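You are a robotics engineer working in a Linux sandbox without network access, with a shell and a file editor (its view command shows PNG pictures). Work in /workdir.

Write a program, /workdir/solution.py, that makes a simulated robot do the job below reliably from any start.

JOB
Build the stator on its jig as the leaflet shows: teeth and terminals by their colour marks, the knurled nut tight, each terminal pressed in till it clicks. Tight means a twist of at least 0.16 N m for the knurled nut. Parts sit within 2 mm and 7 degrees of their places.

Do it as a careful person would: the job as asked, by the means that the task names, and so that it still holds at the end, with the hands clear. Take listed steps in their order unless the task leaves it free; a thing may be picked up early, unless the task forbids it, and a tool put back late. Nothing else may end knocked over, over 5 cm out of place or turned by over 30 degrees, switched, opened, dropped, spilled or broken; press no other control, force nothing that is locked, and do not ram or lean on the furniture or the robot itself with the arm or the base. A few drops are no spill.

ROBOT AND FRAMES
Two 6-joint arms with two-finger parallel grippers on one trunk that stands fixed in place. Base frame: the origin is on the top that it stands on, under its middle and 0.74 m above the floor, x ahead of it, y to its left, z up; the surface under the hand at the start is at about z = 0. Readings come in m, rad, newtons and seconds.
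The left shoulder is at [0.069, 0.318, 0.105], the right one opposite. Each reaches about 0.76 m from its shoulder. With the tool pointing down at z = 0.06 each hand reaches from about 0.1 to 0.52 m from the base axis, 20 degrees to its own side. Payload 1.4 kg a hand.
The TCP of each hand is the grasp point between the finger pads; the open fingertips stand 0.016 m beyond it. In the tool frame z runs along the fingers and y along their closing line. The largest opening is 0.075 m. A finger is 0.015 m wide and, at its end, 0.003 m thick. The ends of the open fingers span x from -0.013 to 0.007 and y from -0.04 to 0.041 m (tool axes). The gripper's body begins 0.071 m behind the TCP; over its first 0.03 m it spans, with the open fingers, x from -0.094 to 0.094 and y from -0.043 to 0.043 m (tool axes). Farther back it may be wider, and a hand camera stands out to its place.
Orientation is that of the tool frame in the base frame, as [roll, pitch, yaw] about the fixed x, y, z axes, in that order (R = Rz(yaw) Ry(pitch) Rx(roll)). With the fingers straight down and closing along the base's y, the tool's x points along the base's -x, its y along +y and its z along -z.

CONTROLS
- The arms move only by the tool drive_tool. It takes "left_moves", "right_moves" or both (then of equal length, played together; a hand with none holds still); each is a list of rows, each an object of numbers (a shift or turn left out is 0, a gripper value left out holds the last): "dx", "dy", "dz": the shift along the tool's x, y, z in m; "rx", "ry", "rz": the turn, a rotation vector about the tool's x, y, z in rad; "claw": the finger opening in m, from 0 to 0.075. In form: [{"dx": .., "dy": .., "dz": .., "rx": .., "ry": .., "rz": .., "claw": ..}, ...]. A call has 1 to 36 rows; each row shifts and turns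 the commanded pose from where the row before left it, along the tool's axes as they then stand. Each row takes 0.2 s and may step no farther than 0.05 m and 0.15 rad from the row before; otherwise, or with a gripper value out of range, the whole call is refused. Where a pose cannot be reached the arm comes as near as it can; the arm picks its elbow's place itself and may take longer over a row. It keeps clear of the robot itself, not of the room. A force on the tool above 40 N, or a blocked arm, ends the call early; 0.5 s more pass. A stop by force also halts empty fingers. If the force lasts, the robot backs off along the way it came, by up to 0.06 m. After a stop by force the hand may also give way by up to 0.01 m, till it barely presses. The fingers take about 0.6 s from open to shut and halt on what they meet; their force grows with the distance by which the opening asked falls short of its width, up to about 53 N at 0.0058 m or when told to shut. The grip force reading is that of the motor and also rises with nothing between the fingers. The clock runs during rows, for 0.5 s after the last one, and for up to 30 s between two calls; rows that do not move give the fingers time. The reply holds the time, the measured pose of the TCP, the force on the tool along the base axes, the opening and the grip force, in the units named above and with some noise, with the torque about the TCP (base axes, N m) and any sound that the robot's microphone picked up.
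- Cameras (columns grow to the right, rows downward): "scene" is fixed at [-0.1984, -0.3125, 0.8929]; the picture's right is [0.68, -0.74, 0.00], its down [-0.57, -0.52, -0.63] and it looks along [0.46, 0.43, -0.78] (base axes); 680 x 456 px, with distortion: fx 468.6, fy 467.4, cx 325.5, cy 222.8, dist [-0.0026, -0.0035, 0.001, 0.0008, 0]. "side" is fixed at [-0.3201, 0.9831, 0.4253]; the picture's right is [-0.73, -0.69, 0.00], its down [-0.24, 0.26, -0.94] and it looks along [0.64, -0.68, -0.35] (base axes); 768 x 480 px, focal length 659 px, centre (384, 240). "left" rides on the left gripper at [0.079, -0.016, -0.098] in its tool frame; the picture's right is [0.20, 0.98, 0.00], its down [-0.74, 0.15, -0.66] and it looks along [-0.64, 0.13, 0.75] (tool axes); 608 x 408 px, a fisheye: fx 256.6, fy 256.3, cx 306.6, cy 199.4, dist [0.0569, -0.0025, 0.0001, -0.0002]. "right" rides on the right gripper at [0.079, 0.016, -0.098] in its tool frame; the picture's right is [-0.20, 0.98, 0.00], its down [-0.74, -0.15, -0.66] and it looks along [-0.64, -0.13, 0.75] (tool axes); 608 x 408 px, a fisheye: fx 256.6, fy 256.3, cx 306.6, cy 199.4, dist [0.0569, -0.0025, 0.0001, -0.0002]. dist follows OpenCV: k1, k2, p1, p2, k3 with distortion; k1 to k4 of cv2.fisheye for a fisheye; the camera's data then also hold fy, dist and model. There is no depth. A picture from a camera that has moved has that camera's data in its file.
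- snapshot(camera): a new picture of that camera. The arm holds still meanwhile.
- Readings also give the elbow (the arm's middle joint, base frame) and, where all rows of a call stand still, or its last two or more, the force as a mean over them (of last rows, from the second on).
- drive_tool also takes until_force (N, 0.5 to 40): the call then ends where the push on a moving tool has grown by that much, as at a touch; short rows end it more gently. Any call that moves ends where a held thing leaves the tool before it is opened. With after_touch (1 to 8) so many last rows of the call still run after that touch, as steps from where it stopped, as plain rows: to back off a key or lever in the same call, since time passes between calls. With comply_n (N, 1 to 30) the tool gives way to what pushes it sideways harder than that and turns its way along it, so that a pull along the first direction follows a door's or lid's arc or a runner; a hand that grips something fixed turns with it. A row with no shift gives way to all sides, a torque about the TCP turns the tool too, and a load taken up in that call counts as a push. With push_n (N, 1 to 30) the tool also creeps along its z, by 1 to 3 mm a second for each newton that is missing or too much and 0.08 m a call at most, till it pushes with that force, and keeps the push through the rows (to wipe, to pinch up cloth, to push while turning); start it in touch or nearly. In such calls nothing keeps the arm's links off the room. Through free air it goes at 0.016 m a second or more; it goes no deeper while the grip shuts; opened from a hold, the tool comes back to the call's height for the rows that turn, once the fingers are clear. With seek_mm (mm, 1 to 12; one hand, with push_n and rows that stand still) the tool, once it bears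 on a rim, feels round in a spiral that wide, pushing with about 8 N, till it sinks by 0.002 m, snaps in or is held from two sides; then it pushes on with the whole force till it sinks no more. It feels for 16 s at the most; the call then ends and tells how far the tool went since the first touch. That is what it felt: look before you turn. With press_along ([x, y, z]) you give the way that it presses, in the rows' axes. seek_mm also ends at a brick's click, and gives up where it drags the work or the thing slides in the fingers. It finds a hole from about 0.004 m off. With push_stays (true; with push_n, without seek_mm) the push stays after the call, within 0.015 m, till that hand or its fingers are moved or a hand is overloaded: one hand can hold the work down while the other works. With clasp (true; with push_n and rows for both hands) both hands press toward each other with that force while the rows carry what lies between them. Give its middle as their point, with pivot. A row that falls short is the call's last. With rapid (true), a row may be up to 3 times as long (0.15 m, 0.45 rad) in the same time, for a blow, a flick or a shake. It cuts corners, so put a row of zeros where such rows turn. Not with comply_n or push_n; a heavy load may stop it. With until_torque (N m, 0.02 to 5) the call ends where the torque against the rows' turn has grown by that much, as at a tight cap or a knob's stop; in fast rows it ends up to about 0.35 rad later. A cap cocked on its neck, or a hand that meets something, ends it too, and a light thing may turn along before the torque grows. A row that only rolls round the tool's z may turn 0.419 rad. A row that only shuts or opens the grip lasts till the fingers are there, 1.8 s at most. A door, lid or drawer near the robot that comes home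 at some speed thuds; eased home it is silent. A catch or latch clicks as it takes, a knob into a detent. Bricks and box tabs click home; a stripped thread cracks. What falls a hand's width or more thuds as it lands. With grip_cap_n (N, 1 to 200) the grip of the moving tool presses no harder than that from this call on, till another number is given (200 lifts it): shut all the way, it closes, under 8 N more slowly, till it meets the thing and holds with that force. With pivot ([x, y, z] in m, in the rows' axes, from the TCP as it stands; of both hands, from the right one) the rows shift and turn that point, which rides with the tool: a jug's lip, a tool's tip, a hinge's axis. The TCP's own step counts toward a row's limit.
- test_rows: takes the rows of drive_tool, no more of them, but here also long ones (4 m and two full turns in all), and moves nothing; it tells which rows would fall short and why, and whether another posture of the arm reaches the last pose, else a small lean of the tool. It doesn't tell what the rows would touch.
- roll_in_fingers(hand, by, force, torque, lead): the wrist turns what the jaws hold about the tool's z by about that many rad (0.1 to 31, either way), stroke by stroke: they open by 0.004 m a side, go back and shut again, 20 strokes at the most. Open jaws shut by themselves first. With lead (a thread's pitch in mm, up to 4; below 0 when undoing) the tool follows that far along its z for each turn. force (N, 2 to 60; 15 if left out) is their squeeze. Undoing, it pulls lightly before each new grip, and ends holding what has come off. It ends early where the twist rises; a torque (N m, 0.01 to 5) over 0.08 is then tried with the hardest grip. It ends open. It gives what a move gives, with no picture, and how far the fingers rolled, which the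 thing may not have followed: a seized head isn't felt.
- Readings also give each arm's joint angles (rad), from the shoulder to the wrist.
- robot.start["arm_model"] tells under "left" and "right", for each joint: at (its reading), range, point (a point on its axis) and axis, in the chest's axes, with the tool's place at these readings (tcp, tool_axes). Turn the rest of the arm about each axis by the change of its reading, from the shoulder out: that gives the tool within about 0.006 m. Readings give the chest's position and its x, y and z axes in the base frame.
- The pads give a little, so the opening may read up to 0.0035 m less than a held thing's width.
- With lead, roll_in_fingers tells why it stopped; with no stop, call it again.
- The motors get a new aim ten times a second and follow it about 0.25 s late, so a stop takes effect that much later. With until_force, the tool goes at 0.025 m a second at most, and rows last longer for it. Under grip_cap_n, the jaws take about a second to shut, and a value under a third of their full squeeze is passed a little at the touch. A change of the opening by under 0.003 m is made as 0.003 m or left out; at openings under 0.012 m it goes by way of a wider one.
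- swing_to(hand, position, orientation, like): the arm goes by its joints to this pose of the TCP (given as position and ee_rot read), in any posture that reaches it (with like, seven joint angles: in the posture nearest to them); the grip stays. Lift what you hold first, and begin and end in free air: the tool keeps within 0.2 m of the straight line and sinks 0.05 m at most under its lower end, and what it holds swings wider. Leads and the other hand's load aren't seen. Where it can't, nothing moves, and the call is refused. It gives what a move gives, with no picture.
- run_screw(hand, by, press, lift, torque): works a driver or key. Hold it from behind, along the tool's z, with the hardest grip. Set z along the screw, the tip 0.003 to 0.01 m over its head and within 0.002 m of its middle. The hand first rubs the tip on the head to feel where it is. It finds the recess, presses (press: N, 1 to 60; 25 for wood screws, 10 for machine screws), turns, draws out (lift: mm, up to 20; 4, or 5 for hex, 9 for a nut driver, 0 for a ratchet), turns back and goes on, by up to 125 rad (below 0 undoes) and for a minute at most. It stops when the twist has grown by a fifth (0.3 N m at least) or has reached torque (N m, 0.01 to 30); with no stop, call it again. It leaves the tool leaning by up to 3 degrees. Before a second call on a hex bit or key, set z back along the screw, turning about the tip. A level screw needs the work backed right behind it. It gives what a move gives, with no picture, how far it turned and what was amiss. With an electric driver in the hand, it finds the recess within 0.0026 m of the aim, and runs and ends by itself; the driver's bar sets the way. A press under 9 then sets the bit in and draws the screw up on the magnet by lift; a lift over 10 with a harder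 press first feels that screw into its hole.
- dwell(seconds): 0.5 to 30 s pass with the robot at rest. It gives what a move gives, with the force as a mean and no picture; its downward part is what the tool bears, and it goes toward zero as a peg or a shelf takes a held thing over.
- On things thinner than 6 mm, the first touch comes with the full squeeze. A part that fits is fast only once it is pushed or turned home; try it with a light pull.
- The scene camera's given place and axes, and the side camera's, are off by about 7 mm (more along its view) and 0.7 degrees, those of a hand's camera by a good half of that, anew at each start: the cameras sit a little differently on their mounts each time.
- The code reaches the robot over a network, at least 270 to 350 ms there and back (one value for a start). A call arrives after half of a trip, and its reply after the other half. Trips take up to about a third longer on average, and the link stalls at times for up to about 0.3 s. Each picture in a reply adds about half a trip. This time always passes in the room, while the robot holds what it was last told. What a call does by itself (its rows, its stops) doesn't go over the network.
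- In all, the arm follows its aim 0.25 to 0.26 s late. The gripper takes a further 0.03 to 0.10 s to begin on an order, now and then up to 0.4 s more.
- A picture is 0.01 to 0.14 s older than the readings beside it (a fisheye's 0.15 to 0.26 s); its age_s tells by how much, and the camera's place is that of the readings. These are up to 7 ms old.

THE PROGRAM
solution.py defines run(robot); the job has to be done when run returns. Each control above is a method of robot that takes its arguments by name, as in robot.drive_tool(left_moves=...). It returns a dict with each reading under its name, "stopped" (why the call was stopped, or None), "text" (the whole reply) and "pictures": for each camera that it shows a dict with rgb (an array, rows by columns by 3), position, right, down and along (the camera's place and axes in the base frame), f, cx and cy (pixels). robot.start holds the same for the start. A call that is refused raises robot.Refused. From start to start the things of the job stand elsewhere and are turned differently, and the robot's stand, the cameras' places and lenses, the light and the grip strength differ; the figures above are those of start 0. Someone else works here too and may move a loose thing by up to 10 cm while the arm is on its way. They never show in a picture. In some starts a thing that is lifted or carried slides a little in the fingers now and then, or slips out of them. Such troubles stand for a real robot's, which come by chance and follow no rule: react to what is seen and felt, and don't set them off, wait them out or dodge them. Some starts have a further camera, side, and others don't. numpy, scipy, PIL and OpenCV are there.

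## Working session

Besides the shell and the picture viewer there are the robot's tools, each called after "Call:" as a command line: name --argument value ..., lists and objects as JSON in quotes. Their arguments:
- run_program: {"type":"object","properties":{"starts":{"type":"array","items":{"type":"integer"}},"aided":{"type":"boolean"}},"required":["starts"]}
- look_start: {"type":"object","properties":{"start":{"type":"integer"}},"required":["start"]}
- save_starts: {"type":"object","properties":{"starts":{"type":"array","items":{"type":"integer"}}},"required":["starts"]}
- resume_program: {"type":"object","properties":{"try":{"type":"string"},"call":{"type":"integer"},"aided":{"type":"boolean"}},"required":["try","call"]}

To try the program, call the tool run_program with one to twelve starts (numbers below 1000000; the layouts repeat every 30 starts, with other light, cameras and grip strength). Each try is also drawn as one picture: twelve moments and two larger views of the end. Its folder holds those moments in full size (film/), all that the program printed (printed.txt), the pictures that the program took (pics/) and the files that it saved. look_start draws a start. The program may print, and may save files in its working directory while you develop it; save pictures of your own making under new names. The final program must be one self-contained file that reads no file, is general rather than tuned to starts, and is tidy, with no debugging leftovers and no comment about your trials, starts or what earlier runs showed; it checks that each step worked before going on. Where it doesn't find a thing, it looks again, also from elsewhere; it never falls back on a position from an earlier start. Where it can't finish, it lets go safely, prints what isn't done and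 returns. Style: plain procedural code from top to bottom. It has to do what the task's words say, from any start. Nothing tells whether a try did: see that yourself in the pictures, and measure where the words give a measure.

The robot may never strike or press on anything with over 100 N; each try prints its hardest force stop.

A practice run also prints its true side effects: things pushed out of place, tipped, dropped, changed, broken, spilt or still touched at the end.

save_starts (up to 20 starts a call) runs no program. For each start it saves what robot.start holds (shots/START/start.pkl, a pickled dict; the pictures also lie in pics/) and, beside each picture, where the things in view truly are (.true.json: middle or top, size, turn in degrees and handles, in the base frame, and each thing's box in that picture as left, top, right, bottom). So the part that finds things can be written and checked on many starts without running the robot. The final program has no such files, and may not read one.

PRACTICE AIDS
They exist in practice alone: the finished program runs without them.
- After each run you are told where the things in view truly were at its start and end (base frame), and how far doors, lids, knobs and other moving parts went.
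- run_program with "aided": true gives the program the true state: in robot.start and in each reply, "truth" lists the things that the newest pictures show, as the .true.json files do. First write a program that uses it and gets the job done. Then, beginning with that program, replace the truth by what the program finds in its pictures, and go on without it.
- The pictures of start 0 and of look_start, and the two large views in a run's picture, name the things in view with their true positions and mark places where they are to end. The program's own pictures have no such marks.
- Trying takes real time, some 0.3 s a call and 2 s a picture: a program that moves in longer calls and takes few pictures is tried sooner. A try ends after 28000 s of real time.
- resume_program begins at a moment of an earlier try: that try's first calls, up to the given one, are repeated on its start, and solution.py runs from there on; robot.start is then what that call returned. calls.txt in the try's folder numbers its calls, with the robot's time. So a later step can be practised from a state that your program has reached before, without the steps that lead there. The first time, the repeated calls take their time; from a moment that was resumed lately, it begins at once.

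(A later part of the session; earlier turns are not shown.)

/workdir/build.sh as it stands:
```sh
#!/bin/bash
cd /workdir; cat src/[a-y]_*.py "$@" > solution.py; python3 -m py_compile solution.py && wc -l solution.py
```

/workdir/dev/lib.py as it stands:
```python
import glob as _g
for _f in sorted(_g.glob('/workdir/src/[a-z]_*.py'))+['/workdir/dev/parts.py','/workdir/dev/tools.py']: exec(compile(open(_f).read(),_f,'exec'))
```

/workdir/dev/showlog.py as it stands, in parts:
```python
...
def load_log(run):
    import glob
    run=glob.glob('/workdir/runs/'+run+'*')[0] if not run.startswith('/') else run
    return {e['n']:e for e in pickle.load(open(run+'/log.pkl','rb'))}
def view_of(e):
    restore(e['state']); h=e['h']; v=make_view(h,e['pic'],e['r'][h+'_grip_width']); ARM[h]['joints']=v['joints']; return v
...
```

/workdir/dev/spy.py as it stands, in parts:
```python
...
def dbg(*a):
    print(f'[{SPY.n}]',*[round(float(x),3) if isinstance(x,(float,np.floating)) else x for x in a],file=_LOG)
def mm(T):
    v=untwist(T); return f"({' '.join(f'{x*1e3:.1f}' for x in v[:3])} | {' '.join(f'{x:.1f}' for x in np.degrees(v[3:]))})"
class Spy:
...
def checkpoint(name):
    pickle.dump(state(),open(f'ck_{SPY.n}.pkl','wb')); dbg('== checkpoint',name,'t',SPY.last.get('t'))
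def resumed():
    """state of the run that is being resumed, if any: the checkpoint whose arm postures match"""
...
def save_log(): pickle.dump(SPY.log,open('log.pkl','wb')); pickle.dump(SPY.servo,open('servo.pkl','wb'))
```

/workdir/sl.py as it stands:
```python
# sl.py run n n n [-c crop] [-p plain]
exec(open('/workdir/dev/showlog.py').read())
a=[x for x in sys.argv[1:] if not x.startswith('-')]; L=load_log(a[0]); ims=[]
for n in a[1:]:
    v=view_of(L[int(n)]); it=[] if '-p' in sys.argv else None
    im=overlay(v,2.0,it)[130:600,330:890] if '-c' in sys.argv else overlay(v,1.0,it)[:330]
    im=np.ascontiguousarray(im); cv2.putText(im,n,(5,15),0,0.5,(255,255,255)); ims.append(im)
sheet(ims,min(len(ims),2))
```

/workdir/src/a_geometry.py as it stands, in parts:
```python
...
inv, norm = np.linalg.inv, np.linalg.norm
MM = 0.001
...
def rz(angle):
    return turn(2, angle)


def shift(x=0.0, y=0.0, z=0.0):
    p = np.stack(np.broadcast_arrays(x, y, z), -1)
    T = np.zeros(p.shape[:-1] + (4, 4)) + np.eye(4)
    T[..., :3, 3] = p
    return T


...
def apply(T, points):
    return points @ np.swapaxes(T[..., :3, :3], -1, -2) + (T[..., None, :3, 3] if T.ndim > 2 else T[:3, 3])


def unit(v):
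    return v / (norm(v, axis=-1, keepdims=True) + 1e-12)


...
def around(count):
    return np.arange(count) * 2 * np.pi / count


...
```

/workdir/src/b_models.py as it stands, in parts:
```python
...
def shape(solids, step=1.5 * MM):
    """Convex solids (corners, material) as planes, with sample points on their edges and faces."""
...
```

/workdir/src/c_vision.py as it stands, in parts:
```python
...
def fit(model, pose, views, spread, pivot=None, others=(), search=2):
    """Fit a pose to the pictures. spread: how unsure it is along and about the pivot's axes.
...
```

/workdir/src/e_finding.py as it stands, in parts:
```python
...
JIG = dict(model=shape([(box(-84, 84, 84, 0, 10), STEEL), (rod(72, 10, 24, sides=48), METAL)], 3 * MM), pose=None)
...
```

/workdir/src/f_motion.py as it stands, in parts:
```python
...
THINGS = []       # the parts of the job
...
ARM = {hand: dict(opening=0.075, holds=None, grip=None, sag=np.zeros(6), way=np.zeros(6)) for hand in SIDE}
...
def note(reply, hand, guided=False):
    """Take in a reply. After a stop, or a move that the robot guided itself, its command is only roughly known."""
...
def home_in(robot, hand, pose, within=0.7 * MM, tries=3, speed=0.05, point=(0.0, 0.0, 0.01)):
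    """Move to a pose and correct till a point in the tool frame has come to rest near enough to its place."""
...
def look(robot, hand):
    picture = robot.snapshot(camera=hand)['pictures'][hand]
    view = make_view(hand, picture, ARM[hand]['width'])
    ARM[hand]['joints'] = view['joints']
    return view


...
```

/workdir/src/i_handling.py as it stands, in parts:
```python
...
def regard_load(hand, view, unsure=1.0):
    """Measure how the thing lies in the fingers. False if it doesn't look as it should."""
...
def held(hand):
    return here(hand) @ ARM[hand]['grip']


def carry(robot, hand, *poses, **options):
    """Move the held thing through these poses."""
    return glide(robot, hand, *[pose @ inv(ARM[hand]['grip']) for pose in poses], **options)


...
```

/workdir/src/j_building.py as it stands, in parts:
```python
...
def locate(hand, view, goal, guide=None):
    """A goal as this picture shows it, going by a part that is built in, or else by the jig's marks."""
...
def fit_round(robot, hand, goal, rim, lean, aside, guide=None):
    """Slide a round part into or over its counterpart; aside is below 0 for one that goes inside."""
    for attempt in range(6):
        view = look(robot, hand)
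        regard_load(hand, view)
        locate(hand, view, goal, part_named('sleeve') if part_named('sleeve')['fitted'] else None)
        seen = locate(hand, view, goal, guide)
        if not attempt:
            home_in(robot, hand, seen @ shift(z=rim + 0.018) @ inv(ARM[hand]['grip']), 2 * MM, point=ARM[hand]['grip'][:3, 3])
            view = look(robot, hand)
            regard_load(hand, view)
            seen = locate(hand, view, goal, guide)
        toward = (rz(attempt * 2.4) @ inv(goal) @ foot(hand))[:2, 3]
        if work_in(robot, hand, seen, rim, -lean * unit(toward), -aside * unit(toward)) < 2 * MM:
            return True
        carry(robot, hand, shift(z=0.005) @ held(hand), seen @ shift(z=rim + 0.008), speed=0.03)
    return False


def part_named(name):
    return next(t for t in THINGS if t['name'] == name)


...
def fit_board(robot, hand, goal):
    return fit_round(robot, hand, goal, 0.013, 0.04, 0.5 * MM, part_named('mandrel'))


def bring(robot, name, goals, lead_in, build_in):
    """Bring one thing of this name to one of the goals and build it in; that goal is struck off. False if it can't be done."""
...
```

```bash
cd /workdir; cut -c1-140 runs/014_start0/debug.txt
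```

```text
[333] resumed (np.float64(0.035364219200724155), '/workdir/runs/013_start0/ck_332.pkl')
[333] PLAN left sleeve [0.379 0.628 0.014] up 17 1 [0.295 0.232 0.024]
[334]    travel left 0.8 (-1.2 3.0 -3.3 | -0.6 -0.6 -0.1) [-2. -6.  1.  4. 10.  1.]
[335] inspect sleeve 0.438 0.894 (0.7 1.0 0.4 | -0.0 -0.0 -0.1)
[336]    home [ 1.3 -0.9  0.2]
[337]    home [0.1 1.  0.4]
[338]    home [ 1.9 -1.6 -0.6]
[339]    home [-0.4 -0.2 -1.1]
[340] inspect sleeve 0.495 0.81 (0.1 -0.1 0.1 | 0.0 0.1 0.1)
[340] grip off (-0.8 -0.0 -0.9 | 0.0 0.0 0.1)
[341] shut 0.013 53.0
[343] load 0 [0.75 0.74] [0.96 0.96] (-0.4 -0.2 0.2 | -0.4 0.1 -0.2)
[344]    travel left 1.0 (3.4 4.6 -0.5 | -0.6 1.2 0.7) [ 5.  4.  7. -7. 22.  1.]
[345] load 1 [0.63 0.69] [0.95 0.95] (-0.2 0.0 0.2 | 0.3 -0.3 -1.9)
[345] locate None 0.833 (0.9 -1.7 1.4 | -0.3 -0.4 -0.0)
[345] locate None 0.833 (0.9 -1.7 1.4 | -0.3 -0.4 -0.0)
[346]    home [0.7 0.3 1.1]
[347] load 0 [0.64 0.67] [0.9 0.9] (0.4 0.1 0.4 | 0.1 -0.8 0.3)
[347] locate None 0.841 (0.1 -1.8 1.4 | -0.4 -0.4 0.3)
[348]    home [-1.2 -0.6 -0.1]
[349]    home [ 0.7  1.4 -0.6]
[350]    home [-0.1 -1.1  1. ]
[351]    rim (-0.6 1.4 -2.5 | -1.2 0.4 -0.0) [0.0, 0.5, -0.5]
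[352]    at 28.8 (-0.8 0.5 29.6 | 0.0 -0.1 0.2) [1.5, 0.3, -1.6]
[353]    at 18.0 (0.4 0.2 19.3 | -0.2 -0.1 0.1) [0.0, -0.3, -0.6]
[354]    at 7.3 (-0.3 -0.1 7.4 | 0.1 0.0 -0.3) [-0.4, 0.3, -0.4]
[355]    at -3.5 (1.1 0.9 1.0 | 0.2 -0.4 0.1) [0.3, 1.0, 2.2]
[358] == checkpoint fitted sleeve t 638.6
[358] PLAN left mandrel [0.451 0.472 0.04 ] up 3 0 [0.295 0.232 0.024]
[359]    travel left -0.7 (0.5 0.0 -1.8 | 0.2 -0.3 -0.2) [ 2. -0. -4.  4.  5.  4.]
[360] inspect mandrel 0.44 0.842 (-1.0 -1.2 2.2 | -0.1 -0.2 -2.0)
[361]    home [ 0.5  0.4 -1.6]
[362]    home [ 0.2 -1.1 -0.1]
[363]    home [-0.9  0.4 -0.2]
[364]    home [ 0.4 -0.4  0.5]
[365] inspect mandrel 0.433 0.798 (1.9 -1.0 -0.3 | -0.0 -0.2 -1.8)
[365] grip off (-0.5 -0.7 1.0 | 0.4 -0.0 1.2)
[366] shut 0.023 53.7
[368] load 0 [0.52 0.51] [0.72 0.72] (0.3 -0.4 0.3 | -0.5 -1.1 0.0)
[369]    travel left 1.0 (-0.0 -2.3 1.1 | 0.1 0.3 0.0) [ 9. 15.  8. -2.  3.  8.]
[370] load 0 [0.54 0.52] [0.81 0.81] (-0.3 0.1 0.4 | 0.3 -0.2 -0.0)
[370] locate sleeve 0.443 (0.2 0.7 -1.8 | -0.1 -0.5 0.8)
[370] locate None 0.749 (-0.1 0.9 1.0 | -0.0 0.0 0.0)
[371]    home [-0.2  1.5 -0.5]
[372] load 0 [0.55 0.54] [0.73 0.7 ] (-0.0 -0.2 -0.0 | -0.1 0.1 -0.1)
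[372] locate None 0.714 (-0.1 0.6 1.1 | -0.0 0.0 0.1)
[373]    home [1.  1.  0.1]
[374]    home [0.9 0.2 0. ]
[375]    home [-0.4 -1.2 -0.1]
[376]    rim (-1.4 0.3 -3.3 | 0.5 2.0 -0.1) [0.6, 0.4, -3.1]
[377]    at 28.8 (-0.6 0.3 28.4 | 0.1 0.1 0.3) [1.0, -0.2, -3.5]
[378]    at 18.0 (-0.4 0.6 17.3 | 0.1 0.1 -0.0) [0.7, -1.3, -3.0]
[379]    at 7.3 (-1.0 0.4 7.4 | 0.1 0.1 -0.2) [-0.2, 0.4, -3.4]
[380]    at -3.5 (-1.1 -0.3 1.7 | -0.1 0.1 0.1) [1.8, -0.3, 1.4]
[383] == checkpoint fitted mandrel t 678.6
[383] PLAN left board [ 0.428 -0.012  0.009] up 46 0 [0.295 0.232 0.076]
[384]    travel left 0.6 (-2.5 2.3 -4.5 | -0.1 -0.3 -0.1) [  2.   5. -14.  12.   3.   2.]
[385] inspect board 0.53 0.837 (-3.2 -0.6 0.5 | -0.0 -0.0 -0.3)
[386]    home [-0.5  0.4 -2.2]
[387]    home [-0.5 -0.9  0.9]
[388]    home [1.4 1.4 0.8]
[389]    home [-0.4 -0.5  0.4]
[390] inspect board 0.491 0.824 (-0.1 0.7 0.3 | -0.0 -0.0 0.0)
[390] grip off (0.9 0.8 0.2 | 0.0 0.3 -0.1)
[391] shut 0.037 53.1
[393] load 0 [0.56 0.56] [0.85 0.85] (-0.0 0.3 0.1 | -0.1 0.0 0.1)
[394]    travel left 1.0 (-0.4 0.0 -0.4 | 0.1 0.2 -0.3) [ 2.  9. -3.  5.  6.  4.]
[395] load 0 [0.61 0.6 ] [0.83 0.83] (-0.1 0.1 0.0 | -0.2 -0.0 -0.1)
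[395] locate sleeve 0.524 (-0.1 0.1 -1.5 | -0.4 0.0 1.2)
[395] locate mandrel 0.473 (-1.6 0.9 -0.1 | -0.0 -0.0 0.0)
[396]    home [0.2 1.1 0.4]
[397] load 0 [0.59 0.59] [0.83 0.83] (0.0 -0.0 -0.0 | 0.0 -0.0 -0.0)
[397] locate mandrel 0.0 (0.0 0.0 0.0 | 0.0 0.0 -0.0)
[398]    home [-0.7 -1.5 -0.2]
[399]    home [-0.2  0.3 -0.4]
[400]    rim (-1.6 0.1 -2.3 | 1.0 2.5 0.1) [0.6, 0.2, 0.9]
[401]    at 4.7 (-0.9 1.3 4.8 | 0.1 0.2 0.2) [2.7, -2.3, 1.4]
[402]    at -3.5 (-1.4 -0.4 1.9 | 0.1 0.2 -0.1) [1.3, 0.8, 5.5]
[405] == checkpoint fitted board t 713.0
[405] END t 713.0
```

```bash
cd /workdir; grep -v "home\|travel" runs/015_start2/debug.txt | cut -c1-140 | head -90
```

```text
[383] resumed (np.float64(0.026047810183373862), '/workdir/runs/013_start2/ck_382.pkl')
[383] PLAN left sleeve [0.333 0.476 0.014] up 17 1 [0.283 0.031 0.024]
[385] inspect sleeve 0.451 0.955 (-0.8 -0.2 4.7 | -0.0 -0.2 -0.4)
[390] inspect sleeve 0.495 0.927 (-0.1 0.9 0.1 | -0.1 0.1 0.1)
[390] grip off (0.3 -0.4 -0.4 | 0.4 0.3 -0.1)
[391] shut 0.013 58.0
[393] load 0 [0.71 0.72] [0.95 0.95] (-0.7 0.0 0.5 | -0.3 -0.2 -0.2)
[395] load 0 [0.62 0.62] [0.93 0.93] (-0.2 0.1 -1.4 | 0.2 1.5 0.2)
[395] locate None 0.812 (-0.3 -0.8 1.6 | 0.0 0.1 -0.3)
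[395] locate None 0.812 (-0.3 -0.8 1.6 | 0.0 0.1 -0.3)
[397] load 0 [0.63 0.61] [0.92 0.91] (-0.1 0.0 0.2 | -0.1 -0.0 0.0)
[397] locate None 0.777 (-1.2 0.6 1.8 | 0.1 0.0 -0.0)
[401]    rim (0.8 0.2 -2.9 | -0.8 0.9 -0.3) [0.3, -1.0, -0.7]
[402]    at 28.8 (-0.0 0.9 28.6 | 0.1 -0.0 -0.0) [1.1, -1.7, -1.4]
[403]    at 18.0 (0.3 0.1 18.3 | 0.1 -0.2 0.2) [3.7, -2.0, 0.4]
[404]    at 7.3 (1.0 -1.5 7.2 | 0.2 -0.1 -0.5) [-1.6, 2.1, -3.2]
[405]    at -3.5 (0.4 0.4 -0.0 | 0.1 0.1 -0.2) [0.6, 0.3, 0.8]
[408] == checkpoint fitted sleeve t 743.0
[408] PLAN left mandrel [0.387 0.322 0.044] up 3 0 [0.283 0.031 0.024]
[410] inspect mandrel 0.004 0.172 (-0.4 -3.8 -0.0 | 0.0 0.0 0.3)
[410] MISHAP the mandrel isn't where it was seen
[418] search [('mandrel', array([0.445, 0.242, 0.041]), np.float64(0.95))]
[418] PLAN left mandrel [0.445 0.242 0.041] up 3 0 [0.283 0.031 0.024]
[420] inspect mandrel 0.398 0.936 (-1.7 3.0 2.7 | -0.1 -0.2 -0.0)
[427] inspect mandrel 0.416 0.963 (0.2 -2.3 -0.7 | -0.1 -0.3 0.0)
[427] grip off (0.2 -0.8 0.2 | 0.0 -0.6 -0.0)
[428] shut 0.023 58.1
[430] load 0 [0.53 0.55] [0.83 0.83] (-0.1 0.3 0.8 | 0.0 -0.8 0.1)
[432] load 0 [0.54 0.55] [0.74 0.74] (-0.4 -0.0 0.5 | -0.0 -0.2 -0.3)
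[432] locate sleeve 0.614 (0.4 -0.3 1.4 | 0.3 -0.3 0.2)
[432] locate None 0.591 (-1.0 0.8 1.7 | -0.0 0.0 0.1)
[435] load 0 [0.53 0.54] [0.68 0.68] (0.0 0.2 -0.1 | 0.2 0.1 -0.2)
[435] locate None 0.6 (-1.7 -0.3 1.5 | -0.1 0.1 0.0)
[439]    rim (0.1 0.6 -2.8 | 1.3 1.3 0.3) [1.6, -2.4, -3.1]
[440]    at 28.8 (0.4 0.8 29.0 | 0.2 -0.1 0.2) [0.3, -1.4, -3.2]
[441]    at 18.0 (-0.1 0.2 19.1 | -0.0 -0.2 -0.2) [1.1, -2.0, -3.2]
[442]    at 7.3 (-0.4 0.4 6.4 | -0.0 -0.2 -0.1) [0.4, -0.2, -3.3]
[443]    at -3.5 (0.0 0.5 2.0 | -0.1 -0.1 0.2) [1.4, -1.0, 1.0]
[446] == checkpoint fitted mandrel t 802.4
[446] PLAN right board [ 0.531 -0.31   0.009] up 12 0 [0.283 0.031 0.076]
[449] inspect board 0.48 0.809 (-2.1 1.6 7.0 | -0.4 -0.2 0.5)
[455] inspect board 0.458 0.854 (-0.0 -0.8 0.1 | -0.3 -0.1 -0.2)
[455] grip off (0.1 0.4 -0.3 | 0.4 0.2 0.1)
[456] shut 0.037 58.2
[458] load 0 [0.51 0.52] [0.8  0.81] (-0.1 -0.3 0.2 | -0.3 -0.4 0.0)
[460] load 0 [0.47 0.47] [0.78 0.78] (-0.3 -0.3 0.2 | 0.1 0.1 -0.0)
[460] locate sleeve 0.564 (0.3 -2.8 2.1 | -0.1 -0.5 0.1)
[460] locate mandrel 0.0 (0.0 -0.0 0.0 | 0.0 0.0 -0.0)
[462] load 0 [0.44 0.45] [0.77 0.78] (-0.0 0.0 -0.0 | -0.0 -0.0 0.1)
[462] locate mandrel 0.0 (0.0 -0.0 0.0 | 0.0 0.0 -0.0)
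[466]    rim (-1.1 -0.5 -5.5 | -2.0 1.8 0.1) [0.0, 0.9, 0.4]
[467]    at 4.7 (-0.7 -0.8 4.0 | -0.0 0.2 -0.0) [1.6, 1.3, 0.6]
[468]    at -3.5 (-0.9 -0.5 3.9 | 0.4 -0.2 0.0) [0.6, 1.6, 5.3]
[470] load 0 [0.48 0.48] [0.78 0.78] (-0.1 -0.0 0.0 | 0.0 0.1 -0.2)
[470] locate sleeve 0.5 (0.2 -3.0 2.5 | 0.3 -0.4 0.2)
[470] locate mandrel 0.0 (0.0 -0.0 0.0 | 0.0 0.0 -0.0)
[473]    rim (-0.1 -0.8 -3.8 | 0.6 -2.0 -0.3) [-0.9, -0.2, -0.9]
[474]    at 4.7 (0.4 -1.3 4.4 | -0.1 0.1 -0.3) [-0.8, -0.3, 0.3]
[475]    at -3.5 (-0.9 0.1 3.8 | -0.2 0.2 0.0) [2.0, 2.2, 4.9]
[477] load 0 [0.49 0.48] [0.78 0.77] (0.1 0.0 -0.0 | -0.0 0.1 0.1)
[477] locate sleeve 0.5 (0.6 -3.0 2.2 | 0.3 -0.6 0.1)
[477] locate mandrel 0.0 (0.0 -0.0 0.0 | 0.0 0.0 -0.0)
[481]    rim (-1.7 0.3 -0.8 | 1.2 1.9 0.6) [-0.7, -0.1, -0.1]
[482]    rim (-1.9 0.9 -2.6 | 1.1 1.5 -0.1) [0.4, -0.6, -1.0]
[483]    at 4.7 (-1.8 0.5 7.1 | 0.1 0.1 0.4) [-0.3, 0.3, -0.6]
[484]    at -3.5 (-0.3 -0.0 4.0 | -0.1 -0.2 -0.0) [-1.0, -0.2, 2.9]
[486] load 0 [0.48 0.49] [0.77 0.77] (-0.0 -0.0 0.0 | 0.0 0.0 -0.1)
[486] locate sleeve 0.507 (-0.3 -2.8 2.8 | 0.3 -0.5 0.3)
[486] locate mandrel 0.0 (0.0 -0.0 0.0 | 0.0 0.0 -0.0)
[490]    rim (-1.4 0.1 -1.7 | -2.4 -0.6 -0.1) [0.5, -0.2, 0.1]
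[491]    rim (0.7 -2.0 -4.0 | -2.1 -0.8 0.2) [0.8, 3.4, -0.3]
[492]    at 4.7 (0.2 -0.9 4.5 | -0.2 0.1 -0.1) [1.1, 1.8, 0.6]
[493]    at -3.5 (-1.6 0.6 3.9 | 0.1 -0.0 0.1) [2.1, 1.5, 6.1]
[495] load 0 [0.48 0.48] [0.78 0.78] (0.0 0.0 0.0 | -0.0 0.0 0.1)
[495] locate sleeve 0.519 (0.3 -3.1 2.2 | 0.2 -0.5 0.2)
[495] locate mandrel 0.0 (0.0 -0.0 0.0 | 0.0 0.0 -0.0)
[499]    rim (-1.6 0.2 -5.6 | 1.9 -1.1 0.2) [-3.1, -4.6, -1.4]
[500]    at 4.7 (-1.9 0.4 4.6 | -0.2 -0.1 0.1) [-1.4, -1.6, -1.5]
[501]    at -3.5 (-0.9 -0.1 4.0 | 0.3 -0.5 0.1) [0.0, 0.5, 4.2]
[503] load 0 [0.49 0.49] [0.78 0.78] (0.0 0.0 -0.0 | 0.0 -0.0 0.1)
[503] locate sleeve 0.516 (0.1 -3.1 2.6 | 0.3 -0.3 0.2)
[503] locate mandrel 0.0 (0.0 -0.0 0.0 | 0.0 0.0 -0.0)
[507]    rim (0.1 -1.2 -3.0 | -0.8 2.4 0.0) [0.7, 1.4, 0.1]
[508]    at 4.7 (-0.8 0.1 4.5 | 0.1 0.2 0.3) [1.9, 1.6, -0.6]
[509]    at -3.5 (-0.8 -0.2 3.7 | 0.1 0.1 0.0) [2.5, 2.7, 6.0]
[510] FAILED
[510] END t 909.7
```

```bash
cd /workdir; python3 sl.py 015_start2 397 435 460 470; cp v/a.png v/b.png; python3 sl.py 014_start0 347 372 395 397
```

```text
(no output)
```

View /workdir/v/b.png

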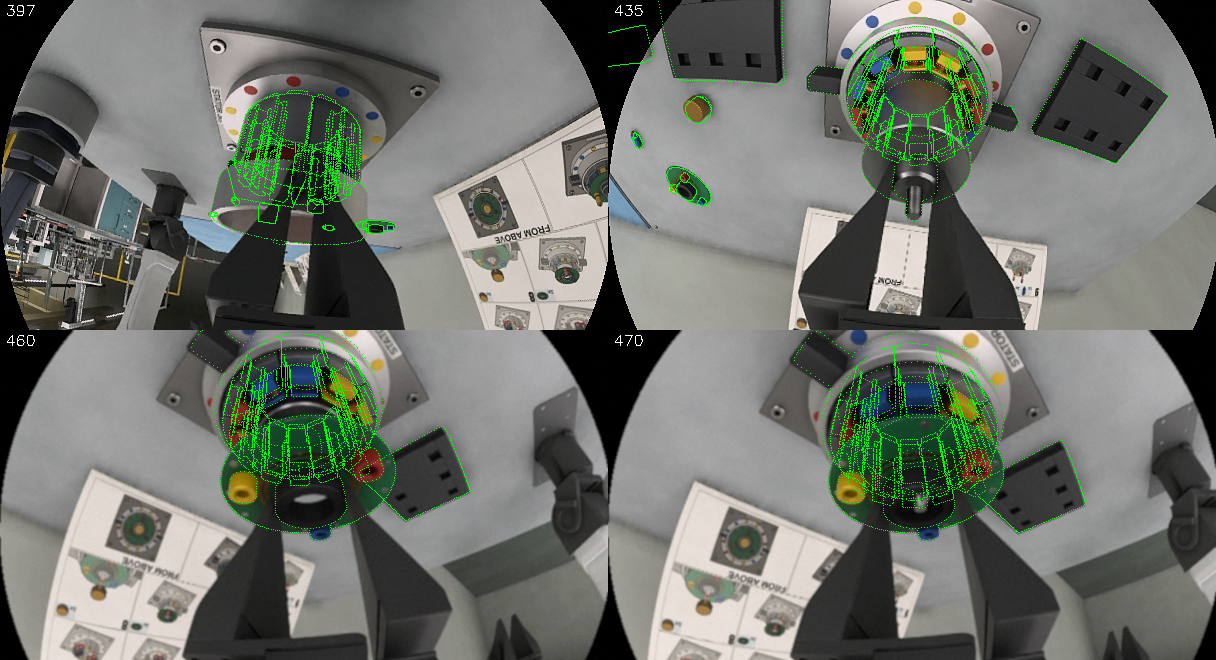

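```bash
cd /workdir; export OMP_NUM_THREADS=1 OPENBLAS_NUM_THREADS=1; tail -3 runs/014_start0/calls.txt; head -2 runs/014_start0/calls.txt; cat > t34.py <<'E'
exec(open('/workdir/dev/showlog.py').read())
for run,ns,z in (('014_start0',[345,347],0.024),('015_start2',[395,397],0.024),('014_start0',[370,372],0.024),('015_start2',[432,435],0.024),('014_start0',[395,397],0.076),('015_start2',[460,462,470,477],0.076)):
    L=load_log(run)
    for n in ns:
        v=view_of(L[n]); h=v['hand']; goal=JIG['pose']@shift(z=z); regard=None
        t0=time.time()
        ring_=shape([(apply(t['pose'],c)/MM,m) for t in THINGS if t['kind']=='tooth' for c,m in zip(t['model']['corners'],t['model']['material'])],3*MM)
        t1=time.time()
        others=[(t['model'],t['pose']) for t in THINGS if t['fitted'] and t['kind']!='tooth']+[(ARM[h]['holds']['model'],v['tool']@ARM[h]['grip'])]
        seen,s=fit(ring_,np.eye(4),[v],[0.002, 0.002, 0.0015, 0.006, 0.006, 0.008],goal@shift(z=0.04*(z<0.03)),others)
        print(run,n,'ring',round(s,2),mm(inv(goal)@seen@goal),round(t1-t0,2),round(time.time()-t1,2),end='   ')
        locate(h,v,goal)
E
python3 t34.py
```

```text
403 709.7 s drive_tool
404 711.1 s drive_tool
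405 713.0 s drive_tool
1 3.0 s drive_tool
2 5.2 s drive_tool
014_start0 345 ring 0.28 (-1.8 -1.5 0.9 | -0.0 0.2 -0.4) 0.11 0.69   [0] locate None 0.833 (-1.7 -1.0 1.4 | -0.4 0.3 -0.0)
014_start0 347 ring 0.28 (-1.7 -0.1 1.2 | -0.1 0.2 -0.0) 0.11 0.62   [0] locate None 0.832 (-1.8 -0.1 1.4 | -0.4 0.4 0.3)
015_start2 395 ring 0.26 (-0.9 0.9 2.5 | -0.0 -0.0 -0.0) 0.11 0.71   [0] locate None 0.815 (-0.8 0.3 1.6 | 0.1 -0.0 -0.3)
015_start2 397 ring 0.24 (0.6 1.8 2.3 | 0.2 -0.0 0.1) 0.12 0.64   [0] locate None 0.789 (0.6 1.2 1.8 | 0.0 -0.1 -0.0)
014_start0 370 ring 0.51 (0.1 0.8 1.0 | -0.3 -0.0 -0.2) 0.12 0.67   [0] locate None 0.749 (-0.1 0.9 1.0 | -0.0 0.0 0.0)
014_start0 372 ring 0.52 (0.3 0.5 1.0 | -0.3 -0.2 -0.1) 0.12 0.71   [0] locate None 0.714 (-0.1 0.6 1.1 | -0.0 0.0 0.1)
015_start2 432 ring 0.48 (-0.6 0.9 1.4 | 0.1 -0.0 0.2) 0.11 0.67   [0] locate None 0.591 (-1.0 0.8 1.7 | -0.0 0.0 0.1)
015_start2 435 ring 0.52 (-1.6 -0.2 1.7 | 0.0 -0.0 0.1) 0.12 0.7   [0] locate None 0.6 (-1.7 -0.3 1.5 | -0.1 0.1 0.0)
014_start0 395 ring 0.49 (-0.3 0.3 0.9 | -0.3 -0.0 -0.2) 0.12 0.68   [0] locate None 0.71 (0.0 -0.2 0.6 | -0.0 0.2 0.2)
014_start0 397 ring 0.46 (-0.6 0.0 0.9 | -0.3 -0.0 -0.3) 0.12 0.67   [0] locate None 0.596 (-0.3 -0.1 0.8 | -0.0 0.2 0.1)
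015_start2 460 ring 0.44 (-0.1 -1.0 2.1 | -0.1 0.2 0.1) 0.12 0.71   [0] locate None 0.599 (-0.2 -1.0 2.3 | -0.0 0.1 -0.2)
015_start2 462 ring 0.44 (-0.0 -1.3 2.1 | -0.1 0.1 0.1) 0.12 0.71   [0] locate None 0.613 (0.0 -1.2 2.1 | -0.1 0.0 -0.2)
015_start2 470 ring 0.39 (-0.2 -1.2 2.5 | -0.1 0.1 -0.0) 0.12 0.68   [0] locate None 0.68 (-0.1 -1.0 2.6 | -0.1 0.1 0.0)
015_start2 477 ring 0.41 (0.1 -1.4 2.5 | -0.1 0.3 -0.0) 0.12 0.67   [0] locate None 0.674 (0.3 -1.1 2.4 | -0.1 0.0 -0.1)
```

```bash
cd /workdir; python3 - <<'E'
exec(open('/workdir/dev/edit.py','w').write('''def sub(f,a,b,c=1):
    f=f if '/' in f else __import__('glob').glob('/workdir/src/'+f+'_*.py')[0]
    s=open(f).read(); assert a in s,(f,a); open(f,'w').write(s.replace(a,b,c))
def between(f,a,b,new):
    f=f if '/' in f else __import__('glob').glob('/workdir/src/'+f+'_*.py')[0]
    s=open(f).read(); i=s.index(a); j=s.index(b,i) if b else len(s); open(f,'w').write(s[:i]+new+s[j:])
''') and open('/workdir/dev/edit.py').read())
sub('j',"        locate(hand, view, goal, part_named('sleeve') if part_named('sleeve')['fitted'] else None)\n","")
sub('j',"0.04, 0.5 * MM, part_named('mandrel'))","0.04, 0.5 * MM)")
sub('j',"-aside * unit(toward)) < 2 * MM","-aside * unit(toward)) < 3.5 * MM")
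E
cat > dev/e10.py <<'E'
def fit_nut(robot,hand,goal):
    arm=ARM[hand]; F=hand+'_ft_force'; board=part_named('board')
    for k in range(2):
        v=look(robot,hand); regard_load(hand,v); locate(hand,v,goal); g=locate(hand,v,goal,board)
        if k==0: home_in(robot,hand,g@shift(z=0.021)@inv(arm['grip']),1*MM)
    home_in(robot,hand,g@shift(z=0.019)@inv(arm['grip']),0.6*MM)
    for z in (0.015,0.012,0.009,0.006,0.003):
        carry(robot,hand,g@shift(z=z),speed=0.015,touching=True); dbg('nut',z,mm(inv(g)@held(hand)),arm['reply'][F])
        if (inv(g)@held(hand))[2,3]>z+0.004: break
    look(robot,hand); checkpoint('nut on stud')
    robot.loud=True
    for k in range(3):
        r=robot.roll_in_fingers(hand=hand,by=6.0 if k==0 else 25.0,force=20,torque=0.25,lead=1.25); dbg(r['text'])
        arm['opening']=0.04; note(r,hand,guided=True); dbg('rolled',mm(inv(g)@held(hand)),arm['joints'],arm['width']); v=look(robot,hand)
    return False
def run(robot):
    robot=Spy(robot)
    try:
        resumed()
        r=robot.test_rows(left_moves=[dict(dx=0.05),dict(dz=-0.3)]); dbg(r)
        bring(robot,'nut',list(JIG['pose']@rz(around(12))@shift(z=0.0912)),shift(z=0.027),fit_nut)
    except Exception:
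        import traceback; dbg(traceback.format_exc())
    finally: save_log()
E
./build.sh dev/spy.py dev/e10.py
```

```text
1665 solution.py
```

Call:
resume_program --try "014_start0" --call 405

```text
start 0: the program ran to its end; ended at 909 s after 45 calls; force stops 0; side effects: st board is still touched; picture: runs/016_start0/film.png
truly, at the start (base frame, m): red wound tooth middle [0.349, 0.102, 0.031], turned -34.0 degrees; red wound tooth middle [0.156, 0.506, 0.031], turned -48.0 degrees; yellow wound tooth middle [0.073, 0.072, 0.031], turned -67.0 degrees; yellow wound tooth middle [0.341, 0.345, 0.031], turned 34.0 degrees; blue wound tooth middle [0.482, 0.086, 0.031], turned 68.0 degrees; blue wound tooth middle [0.455, 0.284, 0.031], turned 31.0 degrees; red wound tooth middle [0.454, 0.381, 0.031], turned 131.0 degrees; red wound tooth middle [0.522, -0.056, 0.031], turned -151.0 degrees; yellow wound tooth middle [0.169, 0.434, 0.031], turned -169.0 degrees; yellow wound tooth middle [0.328, 0.014, 0.031], turned 7.0 degrees; blue wound tooth middle [0.461, 0.336, 0.031], turned -91.0 degrees; blue wound tooth middle [0.411, 0.129, 0.031], turned -113.0 degrees; stator sleeve middle [0.381, 0.62, 0.015], turned 32.0 degrees; centring mandrel middle [0.448, 0.461, 0.041], turned -89.0 degrees; connection board middle [0.417, -0.02, 0.008], turned -85.0 degrees; knurled nut middle [0.341, -0.177, 0.01], turned -69.0 degrees
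truly, at the end (base frame, m): red wound tooth middle [0.261, 0.254, 0.046], turned 135.0 degrees; red wound tooth middle [0.301, 0.185, 0.046], turned -75.0 degrees; yellow wound tooth middle [0.33, 0.214, 0.046], turned -15.0 degrees; yellow wound tooth middle [0.25, 0.215, 0.046], turned -165.0 degrees; blue wound tooth middle [0.32, 0.254, 0.046], turned 45.0 degrees; blue wound tooth middle [0.301, 0.265, 0.046], turned 74.0 degrees; red wound tooth middle [0.279, 0.265, 0.046], turned 105.0 degrees; red wound tooth middle [0.32, 0.196, 0.046], turned -45.0 degrees; yellow wound tooth middle [0.33, 0.235, 0.046], turned 15.0 degrees; yellow wound tooth middle [0.25, 0.236, 0.046], turned 164.0 degrees; blue wound tooth middle [0.279, 0.185, 0.046], turned -105.0 degrees; blue wound tooth middle [0.261, 0.196, 0.046], turned -135.0 degrees; stator sleeve middle [0.29, 0.224, 0.039], turned -88.0 degrees; centring mandrel middle [0.291, 0.226, 0.065], turned -64.0 degrees; connection board middle [0.292, 0.226, 0.084], turned -101.0 degrees; knurled nut middle [0.291, 0.226, 0.109], turned 143.0 degrees
```

```bash
cd /workdir; grep -v "home\|travel" runs/016_start0/debug.txt | cut -c1-900 | grep -v "^left\|^right\|^chest"
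```

```text
[406] resumed (np.float64(0.024614633731121726), '/workdir/runs/014_start0/ck_405.pkl')
[407]   call test_rows left {} t None F None w None {'left hand would fall short': 'row 2 (row 2: joint 4 at its end (1 is at the shoulder); short by 0.207 m and 0.0 rad; no clear posture reaches the last pose from here)'}
[407] {'stopped': None, 'text': 'left hand would fall short: row 2 (row 2: joint 4 at its end (1 is at the shoulder); short by 0.207 m and 0.0 rad; no clear posture reaches the last pose from here)', 'left hand would fall short': 'row 2 (row 2: joint 4 at its end (1 is at the shoulder); short by 0.207 m and 0.0 rad; no clear posture reaches the last pose from here)', 'pictures': {}}
[407] PLAN left nut [ 0.356 -0.171  0.011] up 89 None [0.16  0.407 0.   ]
[409] inspect nut 0.478 0.979 (-5.2 -2.3 2.0 | 0.1 0.0 2.4)
[413] inspect nut 0.467 0.984 (1.0 0.2 -0.4 | 0.1 0.0 -0.7)
[413] grip off (1.2 1.0 0.8 | 0.7 0.3 0.5)
[414] shut 0.029 53.1
[416] load 0 [0.74 0.75] [0.98 0.98] (0.4 1.0 0.5 | 2.4 0.0 0.0)
[418] load 0 [0.78 0.8 ] [0.98 0.98] (0.1 0.9 0.6 | -0.3 -0.1 -0.0)
[420] down (0.4 0.4 1.0 | 0.1 -0.2 0.2)
[424] inspect nut 0.689 0.978 (-0.5 -1.6 -1.4 | 0.1 0.0 -4.2)
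[424] PLAN left nut [0.162 0.405 0.011] up 1 0 [0.295 0.232 0.091]
[426] inspect nut 0.776 0.981 (1.5 2.6 -0.6 | -0.0 0.0 -0.1)
[429] inspect nut 0.637 0.978 (0.1 0.1 -0.4 | -0.0 0.0 0.7)
[429] grip off (-0.0 -0.1 0.7 | -0.1 -0.1 -0.9)
[430] shut 0.029 52.9
[432] load 0 [0.82 0.82] [0.98 0.98] (-0.0 0.4 -0.3 | -0.4 0.8 0.0)
[434] load 0 [0.56 0.55] [0.92 0.93] (-0.1 -0.1 -0.2 | -0.2 0.4 0.0)
[434] locate None 0.628 (-0.9 -0.3 0.9 | -0.0 0.0 -0.1)
[434] locate board 0.669 (-1.8 -0.6 2.1 | -0.2 0.2 0.0)
[437] load 0 [0.49 0.49] [0.86 0.86] (0.3 0.3 -0.5 | 0.2 -0.4 0.0)
[437] locate None 0.673 (-1.2 -0.4 0.9 | -0.0 0.1 -0.1)
[437] locate board 0.653 (-2.1 -0.8 2.3 | -0.2 0.3 -0.1)
[440] nut 0.015 (1.3 0.4 16.1 | -0.2 -0.2 0.0) [1.8, -0.6, -0.7]
[441] nut 0.012 (0.3 0.6 13.3 | 0.2 -0.1 0.1) [0.5, -0.2, -0.3]
[442] nut 0.009 (0.6 -0.0 11.2 | -0.0 -0.4 -0.2) [1.6, 0.3, 0.0]
[443] nut 0.006 (0.7 0.1 10.9 | -0.0 -0.4 -0.1) [0.8, 1.6, 2.2]
[444] == checkpoint nut on stud t 778.0
[445]   call roll_in_fingers left {'hand': 'left', 'by': 6.0, 'force': 20, 'torque': 0.25, 'lead': 1.25} t 840.1 F [1.1, -0.3, 0.0] w 0.075 {'fingers rolled': 2.653, 'strokes': 4}
[445] t: 840.1
fingers rolled: 2.653
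strokes: 4
[445] rolled (-2.7 -4.1 3.6 | 4.1 1.9 -176.3) [ 0.489  -0.2199  2.0425  1.3164  1.5638 -2.0526] 0.075
[447]   call roll_in_fingers left {'hand': 'left', 'by': 25.0, 'force': 20, 'torque': 0.25, 'lead': 1.25} t 905.2 F [0.2, -0.9, -0.3] w 0.0 {'stopped': 'the grip shut on nothing', 'fingers rolled': 0.017, 'strokes': 1}
[447] t: 905.2
fingers rolled: 0.017
strokes: 1
stopped: the grip shut on nothing
[447] rolled (-19.8 -11.4 -13.2 | -1.4 0.7 -178.1) [ 0.5169 -0.2189  2.098   1.3056  1.52   -2.0553] 0.0
[449]   call roll_in_fingers left {'hand': 'left', 'by': 25.0, 'force': 20, 'torque': 0.25, 'lead': 1.25} t 908.1 F [-1.0, -1.3, 0.6] w 0.0 {'stopped': 'the jaws are shut, and hold nothing', 'fingers rolled': 0.0, 'strokes': 0}
[449] t: 908.1
fingers rolled: 0.0
strokes: 0
stopped: the jaws are shut, and hold nothing
[449] rolled (-19.8 -11.4 -13.2 | -1.4 0.7 -178.1) [ 0.5169 -0.2189  2.098   1.3056  1.52   -2.0553] 0.0
[450] FAILED
```

```bash
cd /workdir; python3 sl.py 016_start0 437 444 446 448 -c -p
```

```text
(no output)
```

View /workdir/v/a.png

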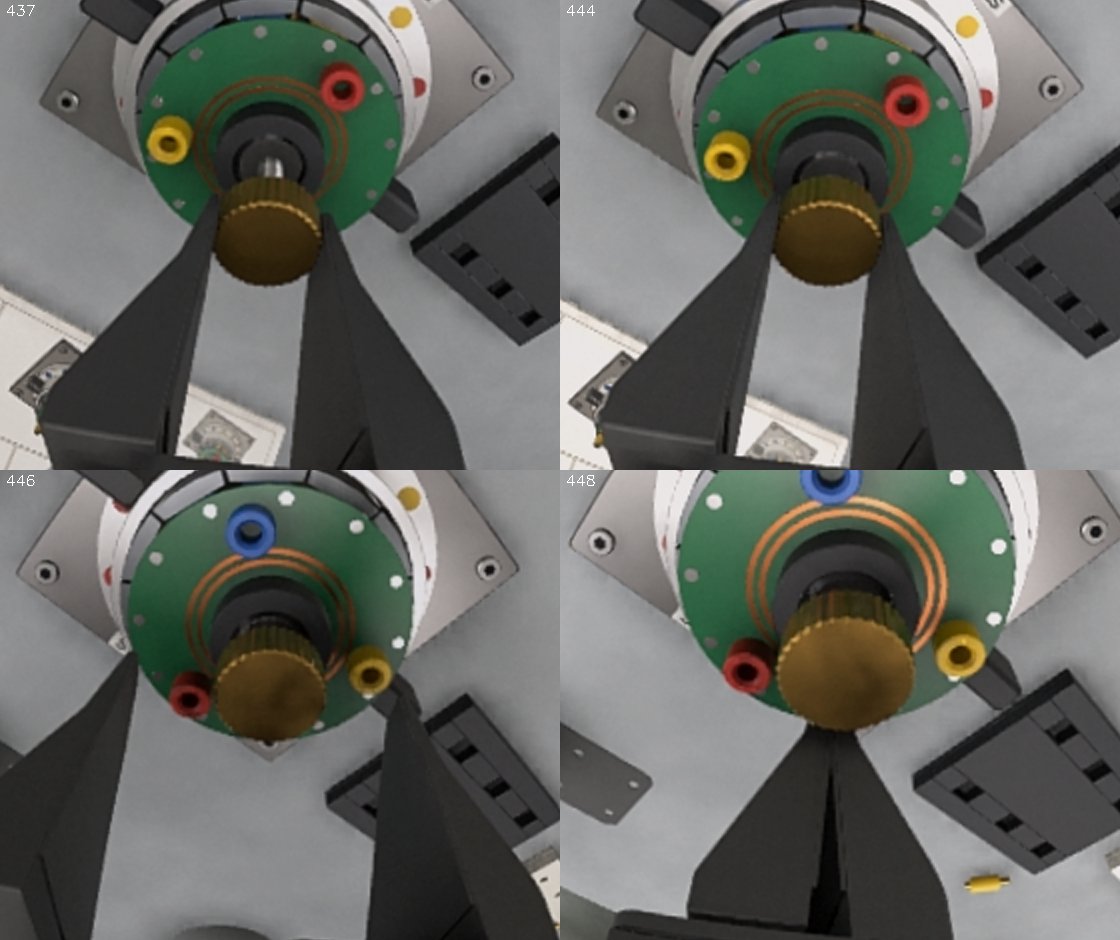

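```bash
cd /workdir; ls -lt v | head -60 | awk '{print $5,$9}' | tr '\n' ' '; ls runs/004_start0/pics runs/005_start2/pics | head -40
```

```text
  1217806 a.png 1217561 b.png 788323 h.png 496652 board.png 415469 mandrel.png 819508 nut.png 1146190 sleeve.png 1245689 h1.png 2103213 h2.png 3322976 top4.png 3510899 top3.png 3173649 top2.png 3415932 top1.png 3466135 top0.png 2625165 sc4.png 2766485 sc3.png 2689694 sc2.png 2729397 sc1.png 2692933 sc0.png runs/004_start0/pics:
000_left.json
000_left.png
000_right.json
000_right.png
000_scene.json
000_scene.png
000_side.json
000_side.png
003_left.json
003_left.png
007_left.json
007_left.png
009_left.json
009_left.png
011_left.json
011_left.png
014_left.json
014_left.png
016_left.json
016_left.png
018_left.json
018_left.png
021_left.json
021_left.png
023_left.json
023_left.png

runs/005_start2/pics:
000_left.json
000_left.png
000_right.json
000_right.png
000_scene.json
000_scene.png
000_side.json
000_side.png
002_left.json
002_left.png
004_right.json
```

```bash
cd /workdir && ls && wc -l src/*.py dev/*.py && cat build.sh && ls runs | tail -30
```

```text
__pycache__
build.sh
dev
mont.py
mt.py
pics
runs
shots
sl.py
solution.py
src
start0
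t1.py
t10.py
t11.py
t12.py
t13.py
t14.py
t15.py
t16.py
t17.py
t18.py
t19.py
t2.py
t20.py
t21.py
t22.py
t23.py
t24.py
t25.py
t26.py
t27.py
t28.py
t29.py
t3.py
t30.py
t31.py
t32.py
t33.py
t34.py
t4.py
t5.py
t6.py
t7.py
t8.py
t9.py
v
   124 src/a_geometry.py
   122 src/b_models.py
   188 src/c_vision.py
   139 src/d_calibration.py
   292 src/e_finding.py
   272 src/f_motion.py
    67 src/g_survey.py
   140 src/h_planning.py
   115 src/i_handling.py
   132 src/j_building.py
    75 dev/base.py
    42 dev/cam.py
    47 dev/dots.py
    28 dev/e1.py
    24 dev/e10.py
    24 dev/e2.py
    39 dev/e3.py
    49 dev/e4.py
    52 dev/e5.py
     5 dev/e6.py
    50 dev/e7.py
    18 dev/e8.py
    32 dev/e9.py
     6 dev/edit.py
    18 dev/fake.py
    78 dev/fit.py
   125 dev/k.py
     2 dev/lib.py
    11 dev/main.py
    30 dev/parts.py
    23 dev/showlog.py
    50 dev/spy.py
   104 dev/tools.py
  2523 total
#!/bin/bash
cd /workdir; cat src/[a-y]_*.py "$@" > solution.py; python3 -m py_compile solution.py && wc -l solution.py
006_start0
007_start0
008_start1
008_start3
008_start4
008_start6
009_start0
009_start10
009_start12
009_start13
009_start14
009_start15
009_start16
009_start17
009_start19
009_start2
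009_start7
009_start8
010_start0
010_start2
011_start0
012_start0
013_start0
013_start1
013_start2
013_start5
013_start9
014_start0
015_start2
016_start0
```

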